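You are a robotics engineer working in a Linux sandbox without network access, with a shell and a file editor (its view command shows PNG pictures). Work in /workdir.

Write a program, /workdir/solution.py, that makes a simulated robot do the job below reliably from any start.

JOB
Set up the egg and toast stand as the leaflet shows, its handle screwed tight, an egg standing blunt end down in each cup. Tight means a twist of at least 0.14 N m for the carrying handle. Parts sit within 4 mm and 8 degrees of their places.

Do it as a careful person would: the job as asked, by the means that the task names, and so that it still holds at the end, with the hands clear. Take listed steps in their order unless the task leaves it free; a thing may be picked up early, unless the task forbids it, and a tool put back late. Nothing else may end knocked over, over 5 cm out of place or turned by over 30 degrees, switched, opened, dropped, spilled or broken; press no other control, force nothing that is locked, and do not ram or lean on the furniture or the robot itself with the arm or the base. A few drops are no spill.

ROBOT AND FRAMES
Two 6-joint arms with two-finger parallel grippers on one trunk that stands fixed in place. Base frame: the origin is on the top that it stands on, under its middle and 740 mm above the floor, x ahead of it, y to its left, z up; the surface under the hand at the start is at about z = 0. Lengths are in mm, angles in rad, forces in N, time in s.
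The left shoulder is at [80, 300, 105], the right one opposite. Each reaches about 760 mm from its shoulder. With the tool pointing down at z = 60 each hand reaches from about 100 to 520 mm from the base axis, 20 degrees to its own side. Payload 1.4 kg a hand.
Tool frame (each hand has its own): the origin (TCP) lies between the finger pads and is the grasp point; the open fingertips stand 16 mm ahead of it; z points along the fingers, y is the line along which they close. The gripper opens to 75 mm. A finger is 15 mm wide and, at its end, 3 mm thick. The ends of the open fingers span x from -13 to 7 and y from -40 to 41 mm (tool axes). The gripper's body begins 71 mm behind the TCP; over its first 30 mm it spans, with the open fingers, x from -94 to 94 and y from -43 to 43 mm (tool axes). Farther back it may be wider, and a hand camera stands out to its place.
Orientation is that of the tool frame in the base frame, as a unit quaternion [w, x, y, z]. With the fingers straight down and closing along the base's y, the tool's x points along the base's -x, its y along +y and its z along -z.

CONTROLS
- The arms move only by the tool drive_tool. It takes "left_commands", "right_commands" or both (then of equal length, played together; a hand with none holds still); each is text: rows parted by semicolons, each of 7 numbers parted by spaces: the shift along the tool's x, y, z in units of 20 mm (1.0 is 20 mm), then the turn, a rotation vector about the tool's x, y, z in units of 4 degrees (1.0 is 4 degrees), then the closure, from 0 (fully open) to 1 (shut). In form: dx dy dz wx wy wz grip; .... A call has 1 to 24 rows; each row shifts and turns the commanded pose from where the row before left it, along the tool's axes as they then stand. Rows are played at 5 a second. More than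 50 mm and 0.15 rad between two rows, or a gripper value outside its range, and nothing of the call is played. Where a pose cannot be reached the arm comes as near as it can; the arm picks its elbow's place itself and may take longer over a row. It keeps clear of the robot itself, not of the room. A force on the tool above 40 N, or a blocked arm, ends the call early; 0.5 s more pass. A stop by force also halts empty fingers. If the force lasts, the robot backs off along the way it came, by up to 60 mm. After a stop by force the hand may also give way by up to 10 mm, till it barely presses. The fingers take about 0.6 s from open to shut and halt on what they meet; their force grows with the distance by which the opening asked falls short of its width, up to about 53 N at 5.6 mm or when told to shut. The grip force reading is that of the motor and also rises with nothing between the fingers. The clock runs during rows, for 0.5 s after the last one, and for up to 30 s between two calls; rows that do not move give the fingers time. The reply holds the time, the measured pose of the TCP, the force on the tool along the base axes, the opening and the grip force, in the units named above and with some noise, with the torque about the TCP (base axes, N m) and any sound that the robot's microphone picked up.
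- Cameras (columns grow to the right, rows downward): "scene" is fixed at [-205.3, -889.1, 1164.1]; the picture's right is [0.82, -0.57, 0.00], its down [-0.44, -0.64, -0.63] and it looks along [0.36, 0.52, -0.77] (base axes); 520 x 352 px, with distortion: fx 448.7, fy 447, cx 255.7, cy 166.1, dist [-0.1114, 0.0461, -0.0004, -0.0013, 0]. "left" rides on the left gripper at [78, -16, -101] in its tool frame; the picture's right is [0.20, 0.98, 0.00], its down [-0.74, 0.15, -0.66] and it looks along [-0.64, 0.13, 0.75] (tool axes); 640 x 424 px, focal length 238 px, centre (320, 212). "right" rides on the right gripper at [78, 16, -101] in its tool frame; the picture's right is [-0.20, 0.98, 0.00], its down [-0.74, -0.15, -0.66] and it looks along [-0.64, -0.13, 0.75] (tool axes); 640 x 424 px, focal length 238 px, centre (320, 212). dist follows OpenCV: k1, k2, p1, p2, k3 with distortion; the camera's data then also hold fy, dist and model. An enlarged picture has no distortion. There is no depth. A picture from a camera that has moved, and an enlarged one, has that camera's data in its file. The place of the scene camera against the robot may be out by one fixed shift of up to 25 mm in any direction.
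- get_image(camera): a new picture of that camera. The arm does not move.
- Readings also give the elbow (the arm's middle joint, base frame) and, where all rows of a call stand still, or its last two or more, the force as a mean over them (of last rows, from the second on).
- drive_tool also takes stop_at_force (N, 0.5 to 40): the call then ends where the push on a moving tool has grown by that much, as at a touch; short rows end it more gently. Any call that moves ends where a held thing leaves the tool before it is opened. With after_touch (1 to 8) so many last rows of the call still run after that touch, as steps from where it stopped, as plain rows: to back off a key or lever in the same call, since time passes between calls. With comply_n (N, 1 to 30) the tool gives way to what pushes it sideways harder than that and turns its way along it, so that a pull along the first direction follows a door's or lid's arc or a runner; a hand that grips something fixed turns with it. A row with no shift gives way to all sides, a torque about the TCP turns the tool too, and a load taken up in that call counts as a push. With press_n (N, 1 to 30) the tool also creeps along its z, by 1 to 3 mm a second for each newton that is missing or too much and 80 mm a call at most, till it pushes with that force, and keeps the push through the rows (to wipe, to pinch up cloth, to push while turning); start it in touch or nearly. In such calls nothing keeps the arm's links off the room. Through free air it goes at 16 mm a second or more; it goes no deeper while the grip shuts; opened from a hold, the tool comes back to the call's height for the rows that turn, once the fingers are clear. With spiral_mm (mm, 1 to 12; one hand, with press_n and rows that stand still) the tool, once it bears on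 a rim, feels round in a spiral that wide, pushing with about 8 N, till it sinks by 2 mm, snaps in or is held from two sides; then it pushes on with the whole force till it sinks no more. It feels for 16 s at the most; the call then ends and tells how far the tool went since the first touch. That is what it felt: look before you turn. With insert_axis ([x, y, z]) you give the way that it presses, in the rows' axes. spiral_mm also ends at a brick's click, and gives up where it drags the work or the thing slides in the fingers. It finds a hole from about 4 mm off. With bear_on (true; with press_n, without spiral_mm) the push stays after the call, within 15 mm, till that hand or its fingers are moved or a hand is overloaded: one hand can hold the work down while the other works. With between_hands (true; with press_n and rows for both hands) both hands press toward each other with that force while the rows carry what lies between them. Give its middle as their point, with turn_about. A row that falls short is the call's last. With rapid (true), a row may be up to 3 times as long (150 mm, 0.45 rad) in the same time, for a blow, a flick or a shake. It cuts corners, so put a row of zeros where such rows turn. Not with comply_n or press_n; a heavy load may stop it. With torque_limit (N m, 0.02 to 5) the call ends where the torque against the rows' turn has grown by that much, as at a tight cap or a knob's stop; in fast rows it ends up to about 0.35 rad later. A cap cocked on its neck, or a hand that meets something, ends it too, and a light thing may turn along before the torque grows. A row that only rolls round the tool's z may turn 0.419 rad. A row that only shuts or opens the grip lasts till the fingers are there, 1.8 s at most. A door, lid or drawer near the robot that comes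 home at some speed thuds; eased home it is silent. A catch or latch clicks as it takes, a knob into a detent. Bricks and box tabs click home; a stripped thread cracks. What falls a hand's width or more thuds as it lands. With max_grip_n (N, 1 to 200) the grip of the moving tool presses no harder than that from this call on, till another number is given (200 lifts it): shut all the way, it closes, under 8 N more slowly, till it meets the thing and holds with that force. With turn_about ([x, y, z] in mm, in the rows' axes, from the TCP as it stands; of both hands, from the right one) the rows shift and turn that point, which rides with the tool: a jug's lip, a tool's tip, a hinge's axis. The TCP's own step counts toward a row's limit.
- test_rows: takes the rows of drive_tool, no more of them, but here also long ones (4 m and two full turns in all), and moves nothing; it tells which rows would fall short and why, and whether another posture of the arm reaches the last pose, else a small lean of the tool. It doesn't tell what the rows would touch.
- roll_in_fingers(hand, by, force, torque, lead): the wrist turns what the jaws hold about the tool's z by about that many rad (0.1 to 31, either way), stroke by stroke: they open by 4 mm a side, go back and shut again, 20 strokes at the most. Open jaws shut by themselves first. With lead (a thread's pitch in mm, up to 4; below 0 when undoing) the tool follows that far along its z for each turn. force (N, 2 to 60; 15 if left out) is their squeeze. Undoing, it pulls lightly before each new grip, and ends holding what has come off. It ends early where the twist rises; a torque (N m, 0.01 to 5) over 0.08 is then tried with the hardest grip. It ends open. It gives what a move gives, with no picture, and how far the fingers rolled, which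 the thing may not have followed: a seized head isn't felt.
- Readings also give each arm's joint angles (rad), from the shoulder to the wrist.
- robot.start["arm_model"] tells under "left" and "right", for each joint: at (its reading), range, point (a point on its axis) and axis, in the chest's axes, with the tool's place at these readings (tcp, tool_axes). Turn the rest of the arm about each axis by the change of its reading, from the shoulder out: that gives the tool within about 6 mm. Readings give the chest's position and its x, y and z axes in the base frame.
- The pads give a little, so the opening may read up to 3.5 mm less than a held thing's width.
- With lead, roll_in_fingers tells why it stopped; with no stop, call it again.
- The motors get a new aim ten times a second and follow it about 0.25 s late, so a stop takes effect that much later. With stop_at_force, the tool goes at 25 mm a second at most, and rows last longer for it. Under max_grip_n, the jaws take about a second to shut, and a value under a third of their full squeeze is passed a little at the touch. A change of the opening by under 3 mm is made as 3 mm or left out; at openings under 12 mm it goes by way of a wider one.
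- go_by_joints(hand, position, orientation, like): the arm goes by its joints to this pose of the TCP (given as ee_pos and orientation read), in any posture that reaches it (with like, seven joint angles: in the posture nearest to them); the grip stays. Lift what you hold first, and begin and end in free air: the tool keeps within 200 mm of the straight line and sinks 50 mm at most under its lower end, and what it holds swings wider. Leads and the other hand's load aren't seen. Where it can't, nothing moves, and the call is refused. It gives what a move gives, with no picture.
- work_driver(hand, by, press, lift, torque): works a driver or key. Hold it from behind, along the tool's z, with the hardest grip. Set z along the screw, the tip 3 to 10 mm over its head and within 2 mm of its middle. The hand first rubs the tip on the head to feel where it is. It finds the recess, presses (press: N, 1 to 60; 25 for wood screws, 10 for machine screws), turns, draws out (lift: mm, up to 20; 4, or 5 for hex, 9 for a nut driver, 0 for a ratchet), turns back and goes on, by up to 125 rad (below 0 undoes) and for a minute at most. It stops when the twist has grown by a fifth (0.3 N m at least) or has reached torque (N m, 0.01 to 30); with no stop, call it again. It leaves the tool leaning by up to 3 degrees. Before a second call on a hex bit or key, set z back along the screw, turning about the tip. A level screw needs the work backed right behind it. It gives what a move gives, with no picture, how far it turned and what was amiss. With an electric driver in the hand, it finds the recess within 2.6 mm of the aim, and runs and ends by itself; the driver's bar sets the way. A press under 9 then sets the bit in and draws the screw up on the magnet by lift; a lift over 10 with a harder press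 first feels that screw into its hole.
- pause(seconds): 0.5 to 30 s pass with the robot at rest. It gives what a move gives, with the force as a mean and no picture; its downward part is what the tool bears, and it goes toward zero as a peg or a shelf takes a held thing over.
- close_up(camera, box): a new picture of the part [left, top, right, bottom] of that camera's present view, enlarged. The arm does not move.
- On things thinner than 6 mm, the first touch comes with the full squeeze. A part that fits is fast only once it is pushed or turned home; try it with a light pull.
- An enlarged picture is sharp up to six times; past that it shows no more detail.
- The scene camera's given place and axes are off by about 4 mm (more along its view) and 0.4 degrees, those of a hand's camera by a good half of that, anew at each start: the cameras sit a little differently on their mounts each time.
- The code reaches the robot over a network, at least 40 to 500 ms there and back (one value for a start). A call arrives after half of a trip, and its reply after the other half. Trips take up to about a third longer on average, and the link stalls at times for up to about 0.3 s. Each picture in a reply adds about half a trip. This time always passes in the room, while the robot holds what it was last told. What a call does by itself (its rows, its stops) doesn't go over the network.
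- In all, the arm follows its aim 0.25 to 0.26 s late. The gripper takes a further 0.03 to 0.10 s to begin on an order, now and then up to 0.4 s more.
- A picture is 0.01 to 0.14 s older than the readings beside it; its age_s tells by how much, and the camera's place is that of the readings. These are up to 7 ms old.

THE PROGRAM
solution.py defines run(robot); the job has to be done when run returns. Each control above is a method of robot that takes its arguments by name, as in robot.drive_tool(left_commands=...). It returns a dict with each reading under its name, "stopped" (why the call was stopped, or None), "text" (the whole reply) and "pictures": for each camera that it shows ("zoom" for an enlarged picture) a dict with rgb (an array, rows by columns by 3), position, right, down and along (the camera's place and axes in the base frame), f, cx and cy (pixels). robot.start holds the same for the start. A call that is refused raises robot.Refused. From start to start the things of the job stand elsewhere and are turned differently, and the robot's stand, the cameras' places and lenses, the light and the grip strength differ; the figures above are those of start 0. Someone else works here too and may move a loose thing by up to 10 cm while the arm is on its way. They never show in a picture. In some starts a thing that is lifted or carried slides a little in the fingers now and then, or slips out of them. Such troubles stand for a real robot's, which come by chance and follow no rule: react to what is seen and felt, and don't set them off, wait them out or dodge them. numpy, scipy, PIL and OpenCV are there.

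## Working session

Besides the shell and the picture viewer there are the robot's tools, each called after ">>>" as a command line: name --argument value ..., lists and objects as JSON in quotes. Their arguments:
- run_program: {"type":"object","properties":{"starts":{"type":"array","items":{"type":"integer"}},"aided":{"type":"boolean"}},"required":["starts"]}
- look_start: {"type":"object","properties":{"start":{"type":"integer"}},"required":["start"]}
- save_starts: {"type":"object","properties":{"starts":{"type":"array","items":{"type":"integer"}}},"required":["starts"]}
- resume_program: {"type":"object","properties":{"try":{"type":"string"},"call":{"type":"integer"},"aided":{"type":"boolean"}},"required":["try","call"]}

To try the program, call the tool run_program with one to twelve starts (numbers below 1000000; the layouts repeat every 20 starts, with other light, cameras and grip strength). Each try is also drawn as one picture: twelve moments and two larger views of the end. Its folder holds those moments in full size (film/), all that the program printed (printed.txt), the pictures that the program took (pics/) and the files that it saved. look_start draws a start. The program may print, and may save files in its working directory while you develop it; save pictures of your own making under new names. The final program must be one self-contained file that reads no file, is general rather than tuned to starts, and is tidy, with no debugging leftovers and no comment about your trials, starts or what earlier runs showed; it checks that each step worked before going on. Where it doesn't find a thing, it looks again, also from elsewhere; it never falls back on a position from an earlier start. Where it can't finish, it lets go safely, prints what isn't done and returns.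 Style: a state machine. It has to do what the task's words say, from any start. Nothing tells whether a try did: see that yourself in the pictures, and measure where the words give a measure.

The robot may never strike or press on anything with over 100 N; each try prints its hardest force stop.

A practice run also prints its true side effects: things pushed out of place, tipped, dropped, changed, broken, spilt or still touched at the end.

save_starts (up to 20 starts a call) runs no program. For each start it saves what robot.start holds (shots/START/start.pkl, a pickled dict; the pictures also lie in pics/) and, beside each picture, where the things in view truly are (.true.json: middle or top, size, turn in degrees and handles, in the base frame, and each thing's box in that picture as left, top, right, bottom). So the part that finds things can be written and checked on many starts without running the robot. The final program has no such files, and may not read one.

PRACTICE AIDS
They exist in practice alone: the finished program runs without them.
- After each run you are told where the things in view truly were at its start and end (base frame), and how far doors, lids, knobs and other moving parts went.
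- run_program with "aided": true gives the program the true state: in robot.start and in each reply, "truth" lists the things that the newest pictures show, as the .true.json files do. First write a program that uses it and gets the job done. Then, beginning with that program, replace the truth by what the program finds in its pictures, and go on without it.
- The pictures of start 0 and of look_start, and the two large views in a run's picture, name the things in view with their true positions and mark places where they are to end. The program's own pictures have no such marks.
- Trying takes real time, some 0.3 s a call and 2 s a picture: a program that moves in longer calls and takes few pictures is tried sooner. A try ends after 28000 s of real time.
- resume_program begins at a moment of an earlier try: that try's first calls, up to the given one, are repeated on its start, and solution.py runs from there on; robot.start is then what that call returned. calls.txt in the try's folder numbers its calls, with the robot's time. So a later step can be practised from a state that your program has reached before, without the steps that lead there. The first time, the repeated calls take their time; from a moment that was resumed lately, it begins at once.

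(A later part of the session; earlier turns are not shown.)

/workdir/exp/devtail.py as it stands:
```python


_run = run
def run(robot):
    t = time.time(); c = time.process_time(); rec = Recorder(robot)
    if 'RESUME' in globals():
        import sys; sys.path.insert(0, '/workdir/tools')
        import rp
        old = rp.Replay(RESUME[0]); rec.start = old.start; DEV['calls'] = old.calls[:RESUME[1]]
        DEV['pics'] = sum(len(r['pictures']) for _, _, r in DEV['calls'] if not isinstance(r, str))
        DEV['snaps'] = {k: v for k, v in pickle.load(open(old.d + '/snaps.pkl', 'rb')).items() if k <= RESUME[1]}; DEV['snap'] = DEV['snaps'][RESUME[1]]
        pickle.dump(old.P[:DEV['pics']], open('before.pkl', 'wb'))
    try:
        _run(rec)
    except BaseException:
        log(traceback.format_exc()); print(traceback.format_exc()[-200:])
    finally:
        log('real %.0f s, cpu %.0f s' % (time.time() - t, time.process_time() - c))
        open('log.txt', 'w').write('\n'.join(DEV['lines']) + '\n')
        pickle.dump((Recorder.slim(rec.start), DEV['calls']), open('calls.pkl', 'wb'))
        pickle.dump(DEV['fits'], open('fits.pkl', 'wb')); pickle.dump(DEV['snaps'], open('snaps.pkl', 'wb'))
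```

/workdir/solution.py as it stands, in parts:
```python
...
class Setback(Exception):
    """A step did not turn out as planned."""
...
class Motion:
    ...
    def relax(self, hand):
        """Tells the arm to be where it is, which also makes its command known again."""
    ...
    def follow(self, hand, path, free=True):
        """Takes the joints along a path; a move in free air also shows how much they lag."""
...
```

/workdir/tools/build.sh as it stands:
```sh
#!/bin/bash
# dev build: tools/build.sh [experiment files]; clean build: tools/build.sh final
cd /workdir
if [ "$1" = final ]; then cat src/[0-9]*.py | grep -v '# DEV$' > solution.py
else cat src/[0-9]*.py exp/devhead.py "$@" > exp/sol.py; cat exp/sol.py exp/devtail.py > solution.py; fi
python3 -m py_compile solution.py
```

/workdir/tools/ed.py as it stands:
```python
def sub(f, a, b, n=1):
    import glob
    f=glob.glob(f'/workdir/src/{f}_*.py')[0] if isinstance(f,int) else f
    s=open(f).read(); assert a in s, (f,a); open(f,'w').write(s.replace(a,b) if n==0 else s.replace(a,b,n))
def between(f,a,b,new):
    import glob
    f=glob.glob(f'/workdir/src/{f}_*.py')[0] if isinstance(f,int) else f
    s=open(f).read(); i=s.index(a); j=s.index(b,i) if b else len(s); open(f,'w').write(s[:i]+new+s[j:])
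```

```bash
cd /workdir/tools; python3 - <<'EOF'
from ed import *
between(6,'''            if reply["stopped"] or any("out of reach"''','''    def follow(self''','''            trouble = reply["stopped"] or next((key for key in reply if "out of reach" in key or "leant on" in key), None)
            if trouble:
                self.bumps += "blocked" in trouble
                self.relax(hand)
                raise Setback(f"the {hand} arm was held up: {trouble}")

''')
EOF
./build.sh final; cd ..; mkdir -p keep/v30; cp src/* keep/v30; cp solution.py keep/v30/final.py; python3 tools/lint.py; grep -n -i "DEV\|log(\|open(\"\|truth\|pickle\|trial\|start [0-9]" solution.py | head; sed -n '1,/^# -* what the robot knows/p' solution.py | head -372 | cut -c1-135
```

```text
unused: []
unused local contact {'tilt'}
attr? outline mean 227
2366 lines; longest 133
97:    """The covariance of a twist, from standard deviations along and about the axes of a frame."""
382:    r, g, b = np.moveaxis(np.log(rgb.astype(np.float32) + 40), -1, 0)
1351:        self.first = {camera: self.develop(camera, picture) for camera, picture in robot.start["pictures"].items()}
1370:    def develop(self, camera, picture):
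1394:                return self.develop(camera, self.robot.close_up(camera=camera, box=frame)["pictures"]["zoom"])
1395:        return self.develop(camera, self.robot.get_image(camera=camera)["pictures"][camera])
1449:            trial = copy.deepcopy(self.calibration)
1450:            trial.put(name, pose)
1451:            doubt = inverse(inverse(trial.doubt(view, name)) + inverse(spread([5, 5, 30], [0.2, 0.2, 0.04])))
1563:        cost = length(rays + unit(side)) + 0.8 * abs(np.log(ranges)) + 0.06 * length(q - self.world.arms[hand].q)
"""Sets up the egg and toast stand in the leaflet's order: handle, hoops, salt pot, cups, eggs, spoons.

Lengths are in mm and angles in rad. Poses are 4x4 matrices in the robot's base frame.
"""
import copy
import math
from contextlib import suppress
from dataclasses import dataclass, field, replace
from itertools import product

import cv2
import numpy as np
from scipy import ndimage
from scipy.spatial import ConvexHull, KDTree
from scipy.spatial.transform import Rotation

# ---------------------------------------------------------------- poses

DEG = math.pi / 180
X, Y, Z = np.eye(3)


def unit(v):
    return v / np.maximum(np.linalg.norm(v, axis=-1, keepdims=True), 1e-9)


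def length(v):
    return np.linalg.norm(v, axis=-1)


def wrap(angle, period=2 * math.pi):
    return (angle + period / 2) % period - period / 2


def shift(p):
    p = np.asarray(p, float)
    T = np.tile(np.eye(4), p.shape[:-1] + (1, 1))
    T[..., :3, 3] = p
    return T


def turn(axis, angle=1.0):
    w = np.asarray(angle, float)[..., None] * axis
    T = np.tile(np.eye(4), w.shape[:-1] + (1, 1))
    T[..., :3, :3] = Rotation.from_rotvec(w.reshape(-1, 3)).as_matrix().reshape(w.shape[:-1] + (3, 3))
    return T


def inverse(T):
    return np.linalg.inv(T)


def apply(T, points):
    """Moves one point or rows of points by one pose or by a stack of poses."""
    points = np.asarray(points, float)
    if points.ndim == 1:
        return T[..., :3, :3] @ points + T[..., :3, 3]
    return points @ np.swapaxes(T[..., :3, :3], -1, -2) + T[..., None, :3, 3]


def twist(x):
    """The pose of a shift x[:3] and a rotation vector x[3:]."""
    T = turn(x[..., 3:])
    T[..., :3, 3] = x[..., :3]
    return T


def untwist(T):
    return np.concatenate([T[..., :3, 3], Rotation.from_matrix(T[..., :3, :3]).as_rotvec()], -1)


def raised(T, height):
    return shift(np.asarray(height, float)[..., None] * Z) @ T


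def turned_about(T, point, axis, angle=1.0):
    return shift(point) @ turn(axis, angle) @ shift(-np.asarray(point, float)) @ T


def standing(x, y, z, yaw=0.0):
    return shift([x, y, z]) @ turn(Z, yaw)


def yaw_of(T):
    return math.atan2(T[1, 0] - T[0, 1], T[0, 0] + T[1, 1])


def tilt_of(T):
    return math.acos(min(1.0, max(-1.0, T[2, 2])))


def bearing(v):
    return math.atan2(v[1], v[0])


def spread(shifts, turns, frame=None):
    """The covariance of a twist, from standard deviations along and about the axes of a frame."""
    cov = np.diag(np.r_[np.broadcast_to(shifts, 3), np.broadcast_to(turns, 3)] ** 2.0)
    if frame is None:
        return cov
    R, p = frame[:3, :3], frame[:3, 3]
    A = np.block([[R, np.cross(p, R.T).T], [np.zeros((3, 3)), R]])
    return A @ cov @ A.T


# ---------------------------------------------------------------- arm kinematics
# Joints: yaw, shoulder, elbow, wrist pitch, wrist side swing, roll.

SIDE = {"left": 1.0, "right": -1.0}
OTHER = {"left": "right", "right": "left"}
ARM_FOOT = {hand: np.array([60.0, 300 * side, 105.0]) for hand, side in SIDE.items()}
JOINT_MIN = np.array([-2.58, -1.535, 0.36, -1.535, -1.535, -2.059])
JOINT_MAX = np.array([2.58, 2.059, 3.054, 1.535, 1.535, 2.059])
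SHOULDER, UPPER_ARM, WRIST = 20.0, 264.0, 74.0
FOREARM = np.array([-60.0, 0, 245.0])
HAND = np.array([44.0, 0, 166.3])
POINT_DOWN = np.diag([-1.0, 1, -1, 1])


def arm_frames(hand, q):
    """The frames of shoulder, elbow, wrist pitch, wrist swing and tool."""
    shoulder = shift(ARM_FOOT[hand]) @ turn(Z, q[..., 0]) @ shift(SHOULDER * X) @ turn(Y, q[..., 1])
    elbow = shoulder @ shift(UPPER_ARM * Z) @ turn(Y, q[..., 2])
    pitch = elbow @ shift(FOREARM) @ turn(Y, q[..., 3])
    swing = pitch @ shift(WRIST * Z) @ turn(X, q[..., 4])
    return shoulder, elbow, pitch, swing, swing @ turn(Z, q[..., 5]) @ shift(HAND)


def forward(hand, q):
    return arm_frames(hand, q)[-1]


def backward(hand, T):
    """The joint angles of one tool pose or many; NaN where the arm is too short."""
    w = apply(T, -HAND) - ARM_FOOT[hand]
    yaw = np.arctan2(w[..., 1], w[..., 0])
    R = turn(Z, -yaw) @ T
    swing = -np.arcsin(np.clip(R[..., 1, 2], -1, 1))
    slope = np.arctan2(R[..., 0, 2], R[..., 2, 2]) % (2 * math.pi)
    roll = np.arctan2(R[..., 1, 0], R[..., 1, 1])
    r = np.hypot(w[..., 0], w[..., 1]) - SHOULDER - WRIST * np.sin(slope)
    z = w[..., 2] - WRIST * np.cos(slope)
    fore = length(FOREARM)
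    c = (r * r + z * z - UPPER_ARM ** 2 - fore ** 2) / (2 * UPPER_ARM * fore)
    bend = np.arccos(np.where(abs(c) <= 1, c, np.nan))
    shoulder = np.arctan2(r, z) - np.arctan2(fore * np.sin(bend), UPPER_ARM + fore * c)
    elbow = bend - math.atan2(FOREARM[0], FOREARM[2])
    return np.stack([yaw, shoulder, elbow, slope - shoulder - elbow, swing, roll], -1)


def joint_room(q):
    """How far the nearest joint is from its end, negative if out of reach; a nearly straight elbow counts little."""
    return np.nan_to_num(np.minimum((q - JOINT_MIN) * [1, 1, 0.2, 1, 1, 1], JOINT_MAX - q).min(-1), nan=-1.0)


def pointing(azimuth, tilt, roll=0.0):
    """The tool pointing down, tilted toward an azimuth; without roll its camera is on the low side."""
    return turn(Z, azimuth) @ turn(Y, -np.asarray(tilt, float)) @ POINT_DOWN @ turn(Z, roll)


def grid(*axes):
    return [a.ravel() for a in np.meshgrid(*axes, indexing="ij")]


# ---------------------------------------------------------------- shapes
# A part's frame has its origin under its middle and z along its axis; hoops and spoon bowls lie in x-z.

ANYHOW, BRIGHTER, OFF_GREEN = [(0, 0, 0)] * 2, [(1, 0, 0)] * 2, [(0.3, 0.9, 0)] * 2
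ONTO_WOOD = [(0.9, 0.4, 0), (0, 0.6, 0.2)]


def ring(radius, z, count=48, centre=(0, 0)):
    a = np.arange(count) * 2 * math.pi / count
    return np.stack([centre[0] + radius * np.cos(a), centre[1] + radius * np.sin(a), np.full(count, float(z))], 1)


def lathe(*profile, count=48):
    return np.vstack([ring(radius, z, count) for z, radius in profile])


def balls(points, radius):
    points = np.asarray(points, float).reshape(-1, 3)
    return np.column_stack([points, np.broadcast_to(radius, len(points))])


def box(xs, ys, zs):
    return np.stack(grid(xs, ys, zs), 1).astype(float)


def polygon(points):
    """The indices of the convex outline of flat points, counterclockwise."""
    return cv2.convexHull(points.astype(np.float32), returnPoints=False)[:, 0]


class Shape:
    """Something to look for: convex pieces, sharp lines on their tops, and balls that stand for it in collision tests.

    The contrasts tell how the tones may change outward over a line and over a piece's outline.
    """

    def __init__(self, pieces, lines=None, bulk=None, contrasts=(ANYHOW, ANYHOW), spacing=2.5, roughness=0.1):
        self.pieces, self.bulk, self.contrasts, self.spacing = pieces, bulk, np.array(contrasts, float), spacing
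        self.lines = lines if lines is not None else (np.zeros((0, 3)), np.zeros((0, 3)))
        self.roughness = spread(roughness, roughness / 150)
        points = np.vstack(self.pieces)
        self.corners = box(*np.stack([points.min(0), points.max(0)], 1))
        self.middle = self.corners.mean(0)
        self.lowest = -np.inf

    def above(self, height):
        """The same shape with all below a height sunk out of sight."""
        shape = copy.copy(self)
        shape.lowest = height
        return shape

    def edges(self, eye):
        """Points on the edges that an eye in the shape's frame sees, lines first, and the edges' directions there."""
        along = unit(self.middle - eye)
        across = unit(np.cross(along, X if abs(along[0]) < 0.8 else Y))
        axes = np.stack([across, np.cross(along, across), along], 1)

        def flat(points):
            seen = (points - eye) @ axes
            return 1000 * seen[:, :2] / seen[:, 2:]

        outlines = [piece[polygon(flat(piece))] for piece in self.pieces]
        outlines.sort(key=lambda outline: length(outline.mean(0) - eye))
        points, directions = [self.lines[0]], [self.lines[1]]
        for i, outline in enumerate(outlines):
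            loop = np.vstack([outline, outline[:1]])
            run = np.r_[0, np.cumsum(length(np.diff(flat(loop), axis=0)))] * length(self.middle - eye) / 1000
            at = np.arange(0.5, run[-1] - 0.5, self.spacing)
            before, here, after = (np.stack([np.interp(at + d, run, c) for c in loop.T], 1) for d in (-0.5, 0, 0.5))
            seen = np.ones(len(at), bool)
            for nearer in outlines[:i]:
                corners = flat(nearer)
                sides, to = np.roll(corners, -1, 0) - corners, flat(here)[:, None] - corners
                seen &= (sides[:, 0] * to[..., 1] - sides[:, 1] * to[..., 0] < -length(sides)).any(1)
            points.append(here[seen])
            directions.append(unit(before - after)[seen])
        return np.vstack(points), np.vstack(directions)


class Wire(Shape):
    """A round wire along a path, with flat ends."""

    def __init__(self, path, radius):
        self.path, self.radius = path, radius
        self.run = unit(np.gradient(path, axis=0))
        puff = radius * np.vstack([np.eye(3), -np.eye(3)])
        pieces = [(path[i:i + 7, None] + puff).reshape(-1, 3) for i in range(0, len(path) - 1, 6)]
        super().__init__(pieces, bulk=balls(path[1:-1], radius))

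    def edges(self, eye):
        seen = np.cumsum(length(np.cross(self.run, unit(self.path - eye))) ** 2 * 1.3)
        apart = 1 + np.flatnonzero(np.diff(seen[:-1].astype(int)))
        path, run = self.path[apart], self.run[apart]
        side = self.radius * unit(np.cross(run, path - eye))
        points, directions = [path + side, path - side], [run, run]
        for end in self.path[[0, -1]]:
            facing = unit((eye - end) * [1, 1, 0]) * np.sign(eye[2] - end[2])
            outward = apply(turn(Z, np.linspace(-0.7, 0.7, 7)), facing)
            points.append(end + 0.72 * self.radius * outward)
            directions.append(np.cross(Z, outward))
        return np.vstack(points), np.vstack(directions)


def circles(*specs):
    """Lines along level circles, each given as x, y, z, radius."""
    counts = [int(12 + 1.3 * spec[3]) for spec in specs]
    points = [ring(radius, z, n, (x, y)) for (x, y, z, radius), n in zip(specs, counts)]
    return np.vstack(points), np.vstack([np.cross(Z, ring(1, 0, n)) for n in counts])


def slab(half, bottom, top, corner):
    return np.vstack([ring(corner, z, 16, (half - corner) * quarter) for quarter in QUARTERS for z in (bottom, top)])


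def hoop_path():
    leg = np.array([[30.0, 0, z] for z in np.linspace(0, 52.5, 19)[:-1]])
    a = np.linspace(0, math.pi, 33)
    arch = np.stack([30 * np.cos(a), 0 * a, 52.5 + 30 * np.sin(a)], 1)
    return np.vstack([leg, arch, leg[::-1] * [-1, 1, 1]])


def egg_profile():
    a = np.linspace(0, math.pi / 2, 12)
    return [*zip(23 - 23.5 * np.cos(a[2:]), 21 * np.sin(a[2:])), *zip(23 + 31.5 * np.sin(a), 21 * np.cos(a))]


def spoon_bowl():
    a = np.linspace(0, math.pi, 21)
    return lathe(*zip(88 - 18 * np.cos(a), 12 * np.sin(a)), count=32) * [1, 0.2, 1]


# The base's frame lies in the middle of its top, a tray's under its middle. The rack is the tray with sockets.
BASE_TOP, BASE_THICKNESS, HOLE_DEPTH, STUD_HEIGHT = 24.0, 18.0, 16.0, 10.0
TRAY_FLOOR, TRAY_RIM = 4.0, 9.0
BASE_HALF, TRAY_HALF = np.array([123.0, 76.0]), np.array([154.5, 139.7])
QUARTERS = [(1, 1), (1, -1), (-1, 1), (-1, -1)]
CUP_HOLES = [(93 * a, 40 * b, 0, 15.5) for a, b in QUARTERS]
SPOON_HOLES = [(38 * a, 59 * b, 0, 5) for a, b in QUARTERS]
HOOP_HOLES = [[(x, y, 0, 3) for y in (30, -30)] for x in (-48, -25, 25, 48)]
SALT_HOLE = (0, -54, 0, 14.5)
RACK_HOOPS = [standing(77.5, y, TRAY_FLOOR) for y in (-42.5, 2.5, 47.5, 92.5)]
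RACK_SPOONS = [standing(-95.5, y, TRAY_FLOOR, math.pi / 2) for y in (-92.5, -32.5, 27.5, 87.5)]


def base_shape(holes):
    return Shape([slab(BASE_HALF, -BASE_THICKNESS, 0, 25)], circles(*holes) if holes else None,
                 contrasts=(ONTO_WOOD, ANYHOW), spacing=10)


def holes_alone(holes, contrast):
    return Shape([circles(*holes)[0]], circles(*holes), contrasts=(contrast, ANYHOW), spacing=np.inf)


TRAY = Shape([slab(TRAY_HALF, 0, TRAY_RIM, 12)], contrasts=(ANYHOW, OFF_GREEN), spacing=6, roughness=1.0)
RIMS = [box(*np.transpose(np.linspace(a, b, 9)[i:i + 2] * (TRAY_HALF - 2)), (TRAY_FLOOR, TRAY_RIM + 2))
        for a, b, i in product(QUARTERS[::3], QUARTERS[1:3], range(8))]
HOOP = Wire(hoop_path(), 2.5)
HANDLE = Shape([lathe((0, 11), (12, 11)), lathe((12, 5), (80, 5)), lathe((80, 9), (85, 14), (107, 14), (115, 8.5))],
               circles((0, 0, 12, 11)),
               bulk=np.vstack([balls(lathe((2, 9), (10, 9), (87, 12), (96, 12), (106, 12), (113, 7), count=14), 2),
                               balls(lathe(*[(z, 0) for z in range(16, 84, 6)], count=1), 5.5)]))
SALT = Shape([lathe((53, 14), (58, 9)), lathe((47, 14), (53, 14)), lathe((0, 13.5), (0.5, 14), (47, 14))],
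             circles((0, 0, 58, 9)), bulk=balls(lathe((2, 12), (18, 12), (34, 12), (51, 12), (56, 7), count=12), 2))
CUP = Shape([lathe((0, 14.3), (0.7, 15), (20, 15)), lathe((20, 15), (28, 22.5), (42, 22.5))], circles((0, 0, 42, 19)),
            bulk=np.vstack([balls(lathe((2, 13), count=12), 2), balls(lathe((30, 20.5), (40, 20.5), count=20), 2)]))
EGG = Shape([lathe(*egg_profile())], bulk=balls([[0, 0, 21.5], [0, 0, 29], [0, 0, 38]], [21.3, 20.5, 16.7]))
SPOON = Shape([spoon_bowl(), lathe((62, 1.5), (72, 1.5), count=12), lathe((0, 3.8), (0.7, 4.5), (61, 4.5), (62, 3.5))],
              bulk=np.vstack([balls(lathe(*[(z, 0) for z in range(4, 70, 6)], count=1), 4.5),
                              balls(ring(1, 0, 16)[:, [0, 2, 1]] * [10, 0, 16] + 88 * Z, 2.2)]), spacing=1.8)

# The gripper in the tool's frame; a finger's y counts outward from its pad.
FULL_GAP, FINGERTIP = 75.0, 16.0
FINGER = [np.array([[x, y, z] for z, back, thick in part for x in (8, back) for y in (0, thick)], float)
          for part in ([(FINGERTIP, -4, 3.5), (0, -18, 7), (-20, -37, 11.5)],
                       [(-20, -37, 11.5), (-40, -63, 18)],
                       [(-40, -63, 18), (-54, -96, 24), (-80, -96, 24)])]
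PALM = box((-96, 8), (-44, 44), (-64, -112))
CAMERA_PLACE = {hand: np.array([87, -16 * side, -113]) for hand, side in SIDE.items()}
GRIPPER_BODY = {hand: [PALM, lathe((-90, 31), (-200, 31), count=8) - 44 * X, box((-15, 80), (-18, 18), (-112, -131)),
                       apply(shift(place) @ turn(Y, -0.7), box((-13, 13), (-14, 14), (-13, 13)))]
                for hand, place in CAMERA_PLACE.items()}
FOOT_PLATE = {hand: balls(foot + box([0], (-68, 68), [-75]), 48) for hand, foot in ARM_FOOT.items()}
POLE = balls([[0, 0, z] for z in range(20, 500, 60)], 45)


def finger_pieces(gap):
    return [(piece + Y * gap / 2) * [1, side, 1] for piece in FINGER for side in (1, -1)]


def placed(T, bulk):
    """Moves balls by one pose or by a stack of poses."""
    centres = apply(T, bulk[:, :3])
    return np.concatenate([centres, np.broadcast_to(bulk[:, 3:], centres.shape[:-1] + (1,))], -1)


def arm_bulk(hand, q):
    """Balls for an arm's foot and upper arm, for its forearm and wrist, and for its gripper."""
    shoulder, elbow, _, swing, tool = arm_frames(hand, q)
    foot = np.broadcast_to(shift(ARM_FOOT[hand]), tool.shape)
    gripper = balls([[-44, 0, -125], [-20, 0, -80], [-80, 0, -80], [-25, 0, -35], [0, 0, -5], CAMERA_PLACE[hand]],
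                    [45, 62, 62, 52, 42, 22])
    return (np.concatenate([placed(foot, balls([[0, 0, -70], [0, 0, 0]], 55)),
                            placed(shoulder, balls(np.linspace(60 * Z, UPPER_ARM * Z, 4), 48))], -2),
            np.concatenate([placed(elbow, balls(np.linspace([-50, 0, 50], FOREARM, 4), 44)),
                            placed(swing, balls([[0, 0, 0], [-60, 0, 0]], 45))], -2),
            placed(tool, gripper))
```

```bash
cd /workdir && sed -i 's/\btrial\b/supposed/g' src/7_eyes.py && tools/build.sh final && cp src/* keep/v30/ && cp solution.py keep/v30/final.py && python3 -c "import solution" && md5sum solution.py
```

```text
6f98957c5f48bf87f85cbc08cc387dbe  solution.py
```

>>> run_program --starts '[300,301,302,303,304,305,306,307,308,309]'

```text
start 300: the program ran to its end; ended at 1366 s after 757 calls; force stops 0; side effects: none; picture: runs/032_start300/film.png
truly, at the start (base frame, mm): cruet base middle [367.0, -199.0, 17.0], turned 175.0 degrees; toast hoop middle [436.0, 212.0, 47.0], turned -92.0 degrees; egg cup middle [267.0, -386.0, 25.0], turned -92.0 degrees; boiled egg middle [457.0, -394.0, 31.0], turned -92.0 degrees; egg spoon middle [263.0, 213.0, 57.0], turned -92.0 degrees; toast hoop middle [435.0, 167.0, 47.0], turned -92.0 degrees; egg cup middle [265.0, -468.0, 25.0], turned -92.0 degrees; boiled egg middle [379.0, -392.0, 31.0], turned -92.0 degrees; egg spoon middle [261.0, 153.0, 57.0], turned -92.0 degrees; toast hoop middle [433.0, 122.0, 47.0], turned -92.0 degrees; egg cup middle [228.0, -562.0, 25.0], turned -155.0 degrees; boiled egg middle [455.0, -474.0, 31.0], turned -92.0 degrees; egg spoon middle [259.0, 93.0, 57.0], turned -92.0 degrees; toast hoop middle [432.0,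 77.0, 47.0], turned -92.0 degrees; egg cup middle [323.0, -549.0, 25.0], turned -9.0 degrees; boiled egg middle [377.0, -472.0, 31.0], turned -92.0 degrees
truly, at the end (base frame, mm): cruet base middle [367.0, -199.0, 17.0], turned 175.0 degrees; toast hoop middle [318.0, -196.0, 51.0], turned 175.0 degrees; egg cup middle [463.0, -167.0, 29.0], turned -36.0 degrees; boiled egg middle [277.0, -151.0, 63.0], turned 22.0 degrees; egg spoon middle [324.0, -254.0, 61.0], turned 175.0 degrees; toast hoop middle [415.0, -203.0, 51.0], turned 175.0 degrees; egg cup middle [455.0, -247.0, 29.0], turned -52.0 degrees; boiled egg middle [463.0, -167.0, 63.0], turned -50.0 degrees; egg spoon middle [334.0, -137.0, 61.0], turned 175.0 degrees; toast hoop middle [342.0, -196.0, 51.0], turned 175.0 degrees; egg cup middle [277.0, -152.0, 29.0], turned 20.0 degrees; boiled egg middle [270.0, -231.0, 63.0], turned 172.0 degrees; egg spoon middle [399.0, -261.0, 61.0], turned 175.0 degrees; toast hoop middle [392.0, -201.0, 51.0], turned 175.0 degrees; egg cup middle [271.0, -231.0, 29.0], turned 62.0 degrees; boiled egg middle [455.0, -247.0, 63.0], turned 173.0 degrees
Setback: the right arm has no free way
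The stand is set up.

start 301: the program ran to its end; ended at 1100 s after 727 calls; force stops 0; side effects: none; picture: runs/032_start301/film.png
truly, at the start (base frame, mm): cruet base middle [264.0, -287.0, 17.0], turned 176.0 degrees; toast hoop middle [385.0, 98.0, 47.0], turned -90.0 degrees; egg cup middle [223.0, -497.0, 25.0], turned -90.0 degrees; boiled egg middle [413.0, -500.0, 31.0], turned -90.0 degrees; egg spoon middle [212.0, 93.0, 57.0], turned -90.0 degrees; toast hoop middle [386.0, 53.0, 47.0], turned -90.0 degrees; egg cup middle [223.0, -580.0, 25.0], turned -90.0 degrees; boiled egg middle [335.0, -500.0, 31.0], turned -90.0 degrees; egg spoon middle [213.0, 33.0, 57.0], turned -90.0 degrees; toast hoop middle [386.0, 8.0, 47.0], turned -90.0 degrees; egg cup middle [53.0, -645.0, 21.0], turned 142.0 degrees; boiled egg middle [413.0, -580.0, 31.0], turned -90.0 degrees; egg spoon middle [213.0, -27.0, 57.0], turned -90.0 degrees; toast hoop middle [386.0, -37.0, 47.0], turned -90.0 degrees; egg cup middle [303.0, -649.0, 25.0], turned 14.0 degrees; boiled egg middle [335.0, -580.0, 31.0], turned -90.0 degrees
truly, at the end (base frame, mm): cruet base middle [264.0, -287.0, 17.0], turned 176.0 degrees; toast hoop middle [216.0, -284.0, 51.0], turned -4.0 degrees; egg cup middle [360.0, -253.0, 29.0], turned -50.0 degrees; boiled egg middle [174.0, -241.0, 63.0], turned 85.0 degrees; egg spoon middle [221.0, -343.0, 61.0], turned 176.0 degrees; toast hoop middle [311.0, -290.0, 51.0], turned -4.0 degrees; egg cup middle [353.0, -333.0, 29.0], turned -19.0 degrees; boiled egg middle [360.0, -254.0, 63.0], turned -96.0 degrees; egg spoon middle [230.0, -226.0, 61.0], turned 176.0 degrees; toast hoop middle [239.0, -285.0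, 51.0], turned -4.0 degrees; egg cup middle [174.0, -241.0, 29.0], turned -13.0 degrees; boiled egg middle [168.0, -320.0, 63.0], turned 9.0 degrees; egg spoon middle [297.0, -349.0, 61.0], turned 176.0 degrees; toast hoop middle [286.0, -289.0, 51.0], turned -4.0 degrees; egg cup middle [168.0, -320.0, 29.0], turned 84.0 degrees; boiled egg middle [354.0, -333.0, 63.0], turned -19.0 degrees
The stand is set up.

start 302: the program ran to its end; ended at 1028 s after 658 calls; force stops 0; side effects: none; picture: runs/032_start302/film.png
truly, at the start (base frame, mm): cruet base middle [298.0, -197.0, 17.0], turned -164.0 degrees; toast hoop middle [361.0, 213.0, 47.0], turned -92.0 degrees; egg cup middle [193.0, -391.0, 25.0], turned -87.0 degrees; boiled egg middle [383.0, -384.0, 31.0], turned -87.0 degrees; egg spoon middle [188.0, 214.0, 57.0], turned -92.0 degrees; toast hoop middle [359.0, 168.0, 47.0], turned -92.0 degrees; egg cup middle [198.0, -474.0, 25.0], turned -87.0 degrees; boiled egg middle [305.0, -388.0, 31.0], turned -87.0 degrees; egg spoon middle [186.0, 154.0, 57.0], turned -92.0 degrees; toast hoop middle [358.0, 123.0, 47.0], turned -92.0 degrees; egg cup middle [211.0, -588.0, 25.0], turned 104.0 degrees; boiled egg middle [388.0, -464.0, 31.0], turned -87.0 degrees; egg spoon middle [184.0, 94.0, 57.0], turned -92.0 degrees; toast hoop middle [356.0, 78.0, 47.0], turned -92.0 degrees; egg cup middle [276.0, -549.0, 25.0], turned 5.0 degrees; boiled egg middle [310.0, -468.0, 31.0], turned -87.0 degrees
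truly, at the end (base frame, mm): cruet base middle [298.0, -197.0, 17.0], turned -164.0 degrees; toast hoop middle [344.0, -185.0, 51.0], turned -164.0 degrees; egg cup middle [376.0, -134.0, 29.0], turned -26.0 degrees; boiled egg middle [197.0, -185.0, 63.0], turned -40.0 degrees; egg spoon middle [277.0, -265.0, 61.0], turned -164.0 degrees; toast hoop middle [249.0, -211.0, 51.0], turned -164.0 degrees; egg cup middle [398.0, -210.0, 29.0], turned -71.0 degrees; boiled egg middle [398.0, -210.0, 63.0], turned -177.0 degrees; egg spoon middle [245.0, -151.0, 61.0], turned -164.0 degrees; toast hoop middle [271.0, -205.0, 51.0], turned -164.0 degrees; egg cup middle [198.0, -185.0, 29.0], turned 1.0 degrees; boiled egg middle [220.0, -262.0, 63.0], turned 168.0 degrees; egg spoon middle [350.0, -244.0, 61.0], turned -163.0 degrees; toast hoop middle [322.0, -190.0, 51.0], turned -164.0 degrees; egg cup middle [220.0, -261.0, 29.0], turned -24.0 degrees; boiled egg middle [376.0, -134.0, 63.0], turned -72.0 degrees
The stand is set up.

start 303: the program ran to its end; ended at 1230 s after 652 calls; force stops 0; side effects: none; picture: runs/032_start303/film.png
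truly, at the start (base frame, mm): cruet base middle [311.0, -292.0, 17.0], turned 16.0 degrees; toast hoop middle [443.0, 110.0, 47.0], turned -90.0 degrees; egg cup middle [293.0, -463.0, 25.0], turned 171.0 degrees; boiled egg middle [463.0, -500.0, 31.0], turned -90.0 degrees; egg spoon middle [270.0, 105.0, 57.0], turned -90.0 degrees; toast hoop middle [443.0, 65.0, 47.0], turned -90.0 degrees; egg cup middle [273.0, -580.0, 25.0], turned -90.0 degrees; boiled egg middle [385.0, -500.0, 31.0], turned -90.0 degrees; egg spoon middle [270.0, 45.0, 57.0], turned -90.0 degrees; toast hoop middle [443.0, 20.0, 47.0], turned -90.0 degrees; egg cup middle [77.0, -516.0, 21.0], turned 138.0 degrees; boiled egg middle [463.0, -580.0, 31.0], turned -90.0 degrees; egg spoon middle [270.0, -15.0, 57.0], turned -90.0 degrees; toast hoop middle [443.0, -25.0, 47.0], turned -90.0 degrees; egg cup middle [357.0, -667.0, 25.0], turned -90.0 degrees; boiled egg middle [385.0, -580.0, 31.0], turned -90.0 degrees
truly, at the end (base frame, mm): cruet base middle [311.0, -292.0, 17.0], turned 16.0 degrees; toast hoop middle [266.0, -305.0, 51.0], turned -164.0 degrees; egg cup middle [233.0, -355.0, 29.0], turned 128.0 degrees; boiled egg middle [232.0, -356.0, 63.0], turned 77.0 degrees; toast hoop middle [357.0, -279.0, 51.0], turned -164.0 degrees; egg cup middle [389.0, -228.0, 29.0], turned 62.0 degrees; boiled egg middle [411.0, -304.0, 64.0], turned -59.0 degrees; egg spoon middle [291.0, -359.0, 61.0], turned -164.0 degrees; toast hoop middle [288.0, -299.0, 51.0], turned -164.0 degrees; egg cup middle [411.0, -304.0, 29.0], turned 168.0 degrees; boiled egg middle [211.0, -279.0, 63.0], turned -103.0 degrees; egg spoon middle [331.0, -225.0, 61.0], turned -163.0 degrees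; toast hoop middle [332.0, -286.0, 51.0], turned 16.0 degrees; egg cup middle [211.0, -279.0, 29.0], turned -59.0 degrees; boiled egg middle [389.0, -228.0, 63.0], turned -44.0 degrees; egg spoon middle [364.0, -338.0, 61.0], turned -164.0 degrees
Setback: the cup is not where it was
The stand is set up.

start 304: the program ran to its end; ended at 1270 s after 821 calls; force stops 0; side effects: none; picture: runs/032_start304/film.png
truly, at the start (base frame, mm): cruet base middle [338.0, -147.0, 17.0], turned 5.0 degrees; toast hoop middle [440.0, 200.0, 47.0], turned -93.0 degrees; egg cup middle [273.0, -397.0, 25.0], turned -90.0 degrees; boiled egg middle [463.0, -400.0, 31.0], turned -90.0 degrees; egg spoon middle [267.0, 204.0, 57.0], turned -93.0 degrees; toast hoop middle [438.0, 155.0, 47.0], turned -93.0 degrees; egg cup middle [273.0, -480.0, 25.0], turned -90.0 degrees; boiled egg middle [385.0, -400.0, 31.0], turned -90.0 degrees; egg spoon middle [264.0, 144.0, 57.0], turned -93.0 degrees; toast hoop middle [436.0, 110.0, 47.0], turned -93.0 degrees; egg cup middle [133.0, -463.0, 21.0], turned 153.0 degrees; boiled egg middle [463.0, -480.0, 31.0], turned -90.0 degrees; egg spoon middle [261.0, 84.0, 57.0], turned -93.0 degrees; toast hoop middle [433.0, 65.0, 47.0], turned -93.0 degrees; egg cup middle [357.0, -567.0, 25.0], turned -90.0 degrees; boiled egg middle [385.0, -480.0, 31.0], turned -90.0 degrees
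truly, at the end (base frame, mm): cruet base middle [338.0, -147.0, 17.0], turned 5.0 degrees; toast hoop middle [362.0, -145.0, 51.0], turned 5.0 degrees; egg cup middle [434.0, -178.0, 29.0], turned -10.0 degrees; boiled egg middle [242.0, -115.0, 63.0], turned -115.0 degrees; egg spoon middle [301.0, -208.0, 61.0], turned -175.0 degrees; toast hoop middle [385.0, -142.0, 51.0], turned -175.0 degrees; egg cup middle [242.0, -116.0, 29.0], turned 65.0 degrees; boiled egg middle [428.0, -99.0, 63.0], turned -81.0 degrees; egg spoon middle [295.0, -91.0, 61.0], turned -175.0 degrees; toast hoop middle [289.0, -151.0, 51.0], turned -175.0 degrees; egg cup middle [427.0, -100.0, 29.0], turned -52.0 degrees; boiled egg middle [249.0, -195.0, 63.0], turned -23.0 degrees; egg spoon middle [381.0, -202.0, 61.0], turned -175.0 degrees; toast hoop middle [310.0, -149.0, 51.0], turned -175.0 degrees; egg cup middle [249.0, -195.0, 29.0], turned -41.0 degrees; boiled egg middle [434.0, -178.0, 63.0], turned -23.0 degrees
The stand is set up.

start 305: the program ran to its end; ended at 967 s after 728 calls; force stops 0; side effects: none; picture: runs/032_start305/film.png
truly, at the start (base frame, mm): cruet base middle [389.0, -189.0, 17.0], turned -66.0 degrees; toast hoop middle [443.0, 210.0, 47.0], turned -90.0 degrees; egg cup middle [273.0, -397.0, 25.0], turned -90.0 degrees; boiled egg middle [463.0, -400.0, 31.0], turned -90.0 degrees; egg spoon middle [270.0, 205.0, 57.0], turned -90.0 degrees; toast hoop middle [443.0, 165.0, 47.0], turned -90.0 degrees; egg cup middle [273.0, -480.0, 25.0], turned -90.0 degrees; boiled egg middle [385.0, -400.0, 31.0], turned -90.0 degrees; egg spoon middle [270.0, 145.0, 57.0], turned -90.0 degrees; toast hoop middle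 [443.0, 120.0, 47.0], turned -90.0 degrees; egg cup middle [162.0, -481.0, 21.0], turned -33.0 degrees; boiled egg middle [463.0, -480.0, 31.0], turned -90.0 degrees; egg spoon middle [270.0, 85.0, 57.0], turned -90.0 degrees; toast hoop middle [443.0, 75.0, 47.0], turned -90.0 degrees; egg cup middle [357.0, -567.0, 25.0], turned -90.0 degrees; boiled egg middle [385.0, -480.0, 31.0], turned -90.0 degrees
truly, at the end (base frame, mm): cruet base middle [389.0, -189.0, 17.0], turned -66.0 degrees; toast hoop middle [380.0, -169.0, 51.0], turned -66.0 degrees; egg cup middle [390.0, -290.0, 29.0], turned -111.0 degrees; boiled egg middle [463.0, -258.0, 63.0], turned -96.0 degrees; egg spoon middle [320.0, -178.0, 61.0], turned -68.0 degrees; toast hoop middle [369.0, -145.0, 51.0], turned -66.0 degrees; egg cup middle [388.0, -87.0, 29.0], turned 10.0 degrees; boiled egg middle [390.0, -290.0, 63.0], turned -68.0 degrees; egg spoon middle [351.0, -248.0, 61.0], turned -66.0 degrees; toast hoop middle [409.0, -233.0, 51.0], turned -66.0 degrees; egg cup middle [463.0, -258.0, 29.0], turned 6.0 degrees; boiled egg middle [314.0, -120.0, 63.0], turned -51.0 degrees; egg spoon middle [428.0, -131.0, 61.0], turned -66.0 degrees; toast hoop middle [400.0, -213.0, 51.0], turned -66.0 degrees; egg cup middle [315.0, -121.0, 29.0], turned 39.0 degrees; boiled egg middle [388.0, -87.0, 63.0], turned -9.0 degrees
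The stand is set up.

start 306: the program ran to its end; ended at 1012 s after 641 calls; force stops 0; side effects: none; picture: runs/032_start306/film.png
truly, at the start (base frame, mm): cruet base middle [341.0, -132.0, 17.0], turned -128.0 degrees; toast hoop middle [443.0, 260.0, 47.0], turned -90.0 degrees; egg cup middle [273.0, -347.0, 25.0], turned -90.0 degrees; boiled egg middle [443.0, -314.0, 31.0], turned -174.0 degrees; egg spoon middle [270.0, 255.0, 57.0], turned -90.0 degrees; toast hoop middle [443.0, 215.0, 47.0], turned -90.0 degrees; egg cup middle [273.0, -430.0, 25.0], turned -90.0 degrees; boiled egg middle [385.0, -350.0, 31.0], turned -90.0 degrees; egg spoon middle [270.0, 195.0, 57.0], turned -90.0 degrees; toast hoop middle [443.0, 170.0, 47.0], turned -90.0 degrees; egg cup middle [246.0, -496.0, 25.0], turned 102.0 degrees; boiled egg middle [463.0, -430.0, 31.0], turned -90.0 degrees; toast hoop middle [443.0, 125.0, 47.0], turned -90.0 degrees; egg cup middle [357.0, -517.0, 25.0], turned -90.0 degrees; boiled egg middle [385.0, -430.0, 31.0], turned -90.0 degrees; salt pot middle [419.0, -488.0, 33.0], turned -72.0 degrees
truly, at the end (base frame, mm): cruet base middle [341.0, -132.0, 17.0], turned -128.0 degrees; toast hoop middle [359.0, -110.0, 51.0], turned -128.0 degrees; egg cup middle [429.0, -84.0, 29.0], turned -98.0 degrees; boiled egg middle [429.0, -84.0, 64.0], turned -168.0 degrees; egg spoon middle [270.0, -126.0, 61.0], turned -128.0 degrees; toast hoop middle [372.0, -92.0, 51.0], turned -128.0 degrees; egg cup middle [315.0, -229.0, 29.0], turned -128.0 degrees; boiled egg middle [315.0, -229.0, 63.0], turned -139.0 degrees; egg spoon middle [364.0, -199.0, 61.0], turned -128.0 degrees; toast hoop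 middle [311.0, -170.0, 51.0], turned -129.0 degrees; egg cup middle [366.0, -35.0, 29.0], turned -116.0 degrees; boiled egg middle [253.0, -179.0, 63.0], turned 112.0 degrees; egg spoon middle [318.0, -65.0, 61.0], turned -129.0 degrees; toast hoop middle [324.0, -154.0, 51.0], turned -128.0 degrees; egg cup middle [253.0, -180.0, 29.0], turned -39.0 degrees; boiled egg middle [367.0, -34.0, 63.0], turned -24.0 degrees
The stand is set up.

start 307: the program ran to its end; ended at 1183 s after 754 calls; force stops 0; side effects: none; picture: runs/032_start307/film.png
truly, at the start (base frame, mm): cruet base middle [350.0, -270.0, 17.0], turned -6.0 degrees; toast hoop middle [435.0, 159.0, 47.0], turned -91.0 degrees; egg cup middle [263.0, -441.0, 25.0], turned -88.0 degrees; boiled egg middle [453.0, -437.0, 31.0], turned -88.0 degrees; toast hoop middle [434.0, 114.0, 47.0], turned -91.0 degrees; egg cup middle [267.0, -547.0, 25.0], turned -141.0 degrees; boiled egg middle [375.0, -440.0, 31.0], turned -88.0 degrees; toast hoop middle [434.0, 69.0, 47.0], turned -91.0 degrees; egg cup middle [236.0, -647.0, 25.0], turned 142.0 degrees; boiled egg middle [456.0, -517.0, 31.0], turned -88.0 degrees; toast hoop middle [433.0, 24.0, 47.0], turned -91.0 degrees; egg cup middle [353.0, -608.0, 25.0], turned -88.0 degrees; boiled egg middle [378.0, -520.0, 31.0], turned -88.0 degrees; salt pot middle [430.0, -597.0, 33.0], turned 52.0 degrees; carrying handle middle [394.0, -28.0, 61.0], turned -91.0 degrees; green tray middle [358.0, -526.0, 6.0], turned -88.0 degrees
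truly, at the end (base frame, mm): cruet base middle [350.0, -270.0, 17.0], turned -6.0 degrees; toast hoop middle [303.0, -265.0, 51.0], turned 174.0 degrees; egg cup middle [446.0, -239.0, 29.0], turned -63.0 degrees; boiled egg middle [261.0, -221.0, 63.0], turned 133.0 degrees; egg spoon middle [307.0, -325.0, 61.0], turned 176.0 degrees; toast hoop middle [395.0, -275.0, 51.0], turned -6.0 degrees; egg cup middle [438.0, -319.0, 29.0], turned -87.0 degrees; boiled egg middle [438.0, -319.0, 63.0], turned 41.0 degrees; egg spoon middle [319.0, -207.0, 61.0], turned 175.0 degrees; toast hoop middle [326.0, -267.0, 51.0], turned 174.0 degrees; egg cup middle [262.0, -221.0, 29.0], turned -44.0 degrees; boiled egg middle [254.0, -300.0, 63.0], turned -78.0 degrees; egg spoon middle [382.0, -333.0, 61.0], turned 176.0 degrees; toast hoop middle [375.0, -272.0, 51.0], turned 174.0 degrees; egg cup middle [254.0, -300.0, 29.0], turned 11.0 degrees; boiled egg middle [447.0, -240.0, 64.0], turned -63.0 degrees
The stand is set up.

start 308: the program ran to its end; ended at 1126 s after 725 calls; force stops 0; side effects: none; picture: runs/032_start308/film.png
truly, at the start (base frame, mm): cruet base middle [356.0, -228.0, 17.0], turned -9.0 degrees; toast hoop middle [443.0, 210.0, 47.0], turned -90.0 degrees; egg cup middle [273.0, -397.0, 25.0], turned -90.0 degrees; boiled egg middle [463.0, -400.0, 31.0], turned -90.0 degrees; egg spoon middle [270.0, 205.0, 57.0], turned -90.0 degrees; toast hoop middle [443.0, 165.0, 47.0], turned -90.0 degrees; egg cup middle [273.0, -480.0, 25.0], turned -90.0 degrees; boiled egg middle [385.0, -400.0, 31.0], turned -90.0 degrees; egg spoon middle [270.0, 145.0, 57.0], turned -90.0 degrees; toast hoop middle [443.0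, 120.0, 47.0], turned -90.0 degrees; egg cup middle [175.0, -461.0, 21.0], turned 166.0 degrees; boiled egg middle [463.0, -480.0, 31.0], turned -90.0 degrees; egg spoon middle [270.0, 85.0, 57.0], turned -90.0 degrees; toast hoop middle [443.0, 75.0, 47.0], turned -90.0 degrees; egg cup middle [357.0, -567.0, 25.0], turned -90.0 degrees; boiled egg middle [385.0, -480.0, 31.0], turned -90.0 degrees
truly, at the end (base frame, mm): cruet base middle [356.0, -228.0, 17.0], turned -9.0 degrees; toast hoop middle [307.0, -220.0, 51.0], turned 171.0 degrees; egg cup middle [442.0, -282.0, 29.0], turned -9.0 degrees; boiled egg middle [270.0, -174.0, 63.0], turned -68.0 degrees; egg spoon middle [310.0, -280.0, 61.0], turned 171.0 degrees; toast hoop middle [403.0, -236.0, 51.0], turned 171.0 degrees; egg cup middle [271.0, -174.0, 29.0], turned 51.0 degrees; boiled egg middle [454.0, -203.0, 63.0], turned -41.0 degrees; egg spoon middle [328.0, -163.0, 61.0], turned 171.0 degrees; toast hoop middle [333.0, -224.0, 51.0], turned 171.0 degrees; egg cup middle [454.0, -204.0, 29.0], turned -68.0 degrees; boiled egg middle [257.0, -252.0, 63.0], turned -54.0 degrees; egg spoon middle [384.0, -292.0, 61.0], turned 171.0 degrees; toast hoop middle [378.0, -231.0, 51.0], turned -9.0 degrees; egg cup middle [258.0, -253.0, 29.0], turned -55.0 degrees; boiled egg middle [442.0, -282.0, 63.0], turned -86.0 degrees
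The stand is set up.

start 309: the program ran to its end; ended at 1116 s after 734 calls; force stops 0; side effects: none; picture: runs/032_start309/film.png
truly, at the start (base frame, mm): cruet base middle [279.0, -283.0, 17.0], turned -92.0 degrees; toast hoop middle [301.0, 108.0, 47.0], turned -87.0 degrees; egg cup middle [173.0, -497.0, 25.0], turned -90.0 degrees; boiled egg middle [362.0, -464.0, 31.0], turned 107.0 degrees; egg spoon middle [128.0, 93.0, 57.0], turned -87.0 degrees; toast hoop middle [304.0, 63.0, 47.0], turned -87.0 degrees; egg cup middle [173.0, -580.0, 25.0], turned -90.0 degrees; boiled egg middle [285.0, -500.0, 31.0], turned -90.0 degrees; egg spoon middle [132.0, 33.0, 57.0], turned -87.0 degrees; egg cup middle [-43.0, -547.0, 21.0], turned 128.0 degrees; boiled egg middle [363.0, -580.0, 31.0], turned -90.0 degrees; egg spoon middle [136.0, -27.0, 57.0], turned -87.0 degrees; egg cup middle [284.0, -673.0, 25.0], turned -154.0 degrees; boiled egg middle [285.0, -580.0, 31.0], turned -90.0 degrees; egg spoon middle [139.0, -87.0, 57.0], turned -87.0 degrees; salt pot middle [387.0, -675.0, 33.0], turned -38.0 degrees
truly, at the end (base frame, mm): cruet base middle [279.0, -283.0, 17.0], turned -92.0 degrees; toast hoop middle [278.0, -308.0, 51.0], turned 89.0 degrees; egg cup middle [321.0, -191.0, 29.0], turned -2.0 degrees; boiled egg middle [316.0, -377.0, 64.0], turned 61.0 degrees; egg spoon middle [219.0, -319.0, 61.0], turned -91.0 degrees; toast hoop middle [278.0, -331.0, 51.0], turned -92.0 degrees; egg cup middle [241.0, -190.0, 29.0], turned 45.0 degrees; boiled egg middle [321.0, -191.0, 63.0], turned -64.0 degrees; egg spoon middle [221.0, -243.0, 61.0], turned -91.0 degrees; toast hoop middle [280.0,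 -235.0, 51.0], turned -92.0 degrees; egg cup middle [316.0, -377.0, 29.0], turned -159.0 degrees; boiled egg middle [237.0, -375.0, 64.0], turned -89.0 degrees; egg spoon middle [337.0, -323.0, 61.0], turned -91.0 degrees; toast hoop middle [279.0, -258.0, 51.0], turned -91.0 degrees; egg cup middle [237.0, -375.0, 29.0], turned -65.0 degrees; boiled egg middle [241.0, -189.0, 63.0], turned 72.0 degrees
The stand is set up.
```

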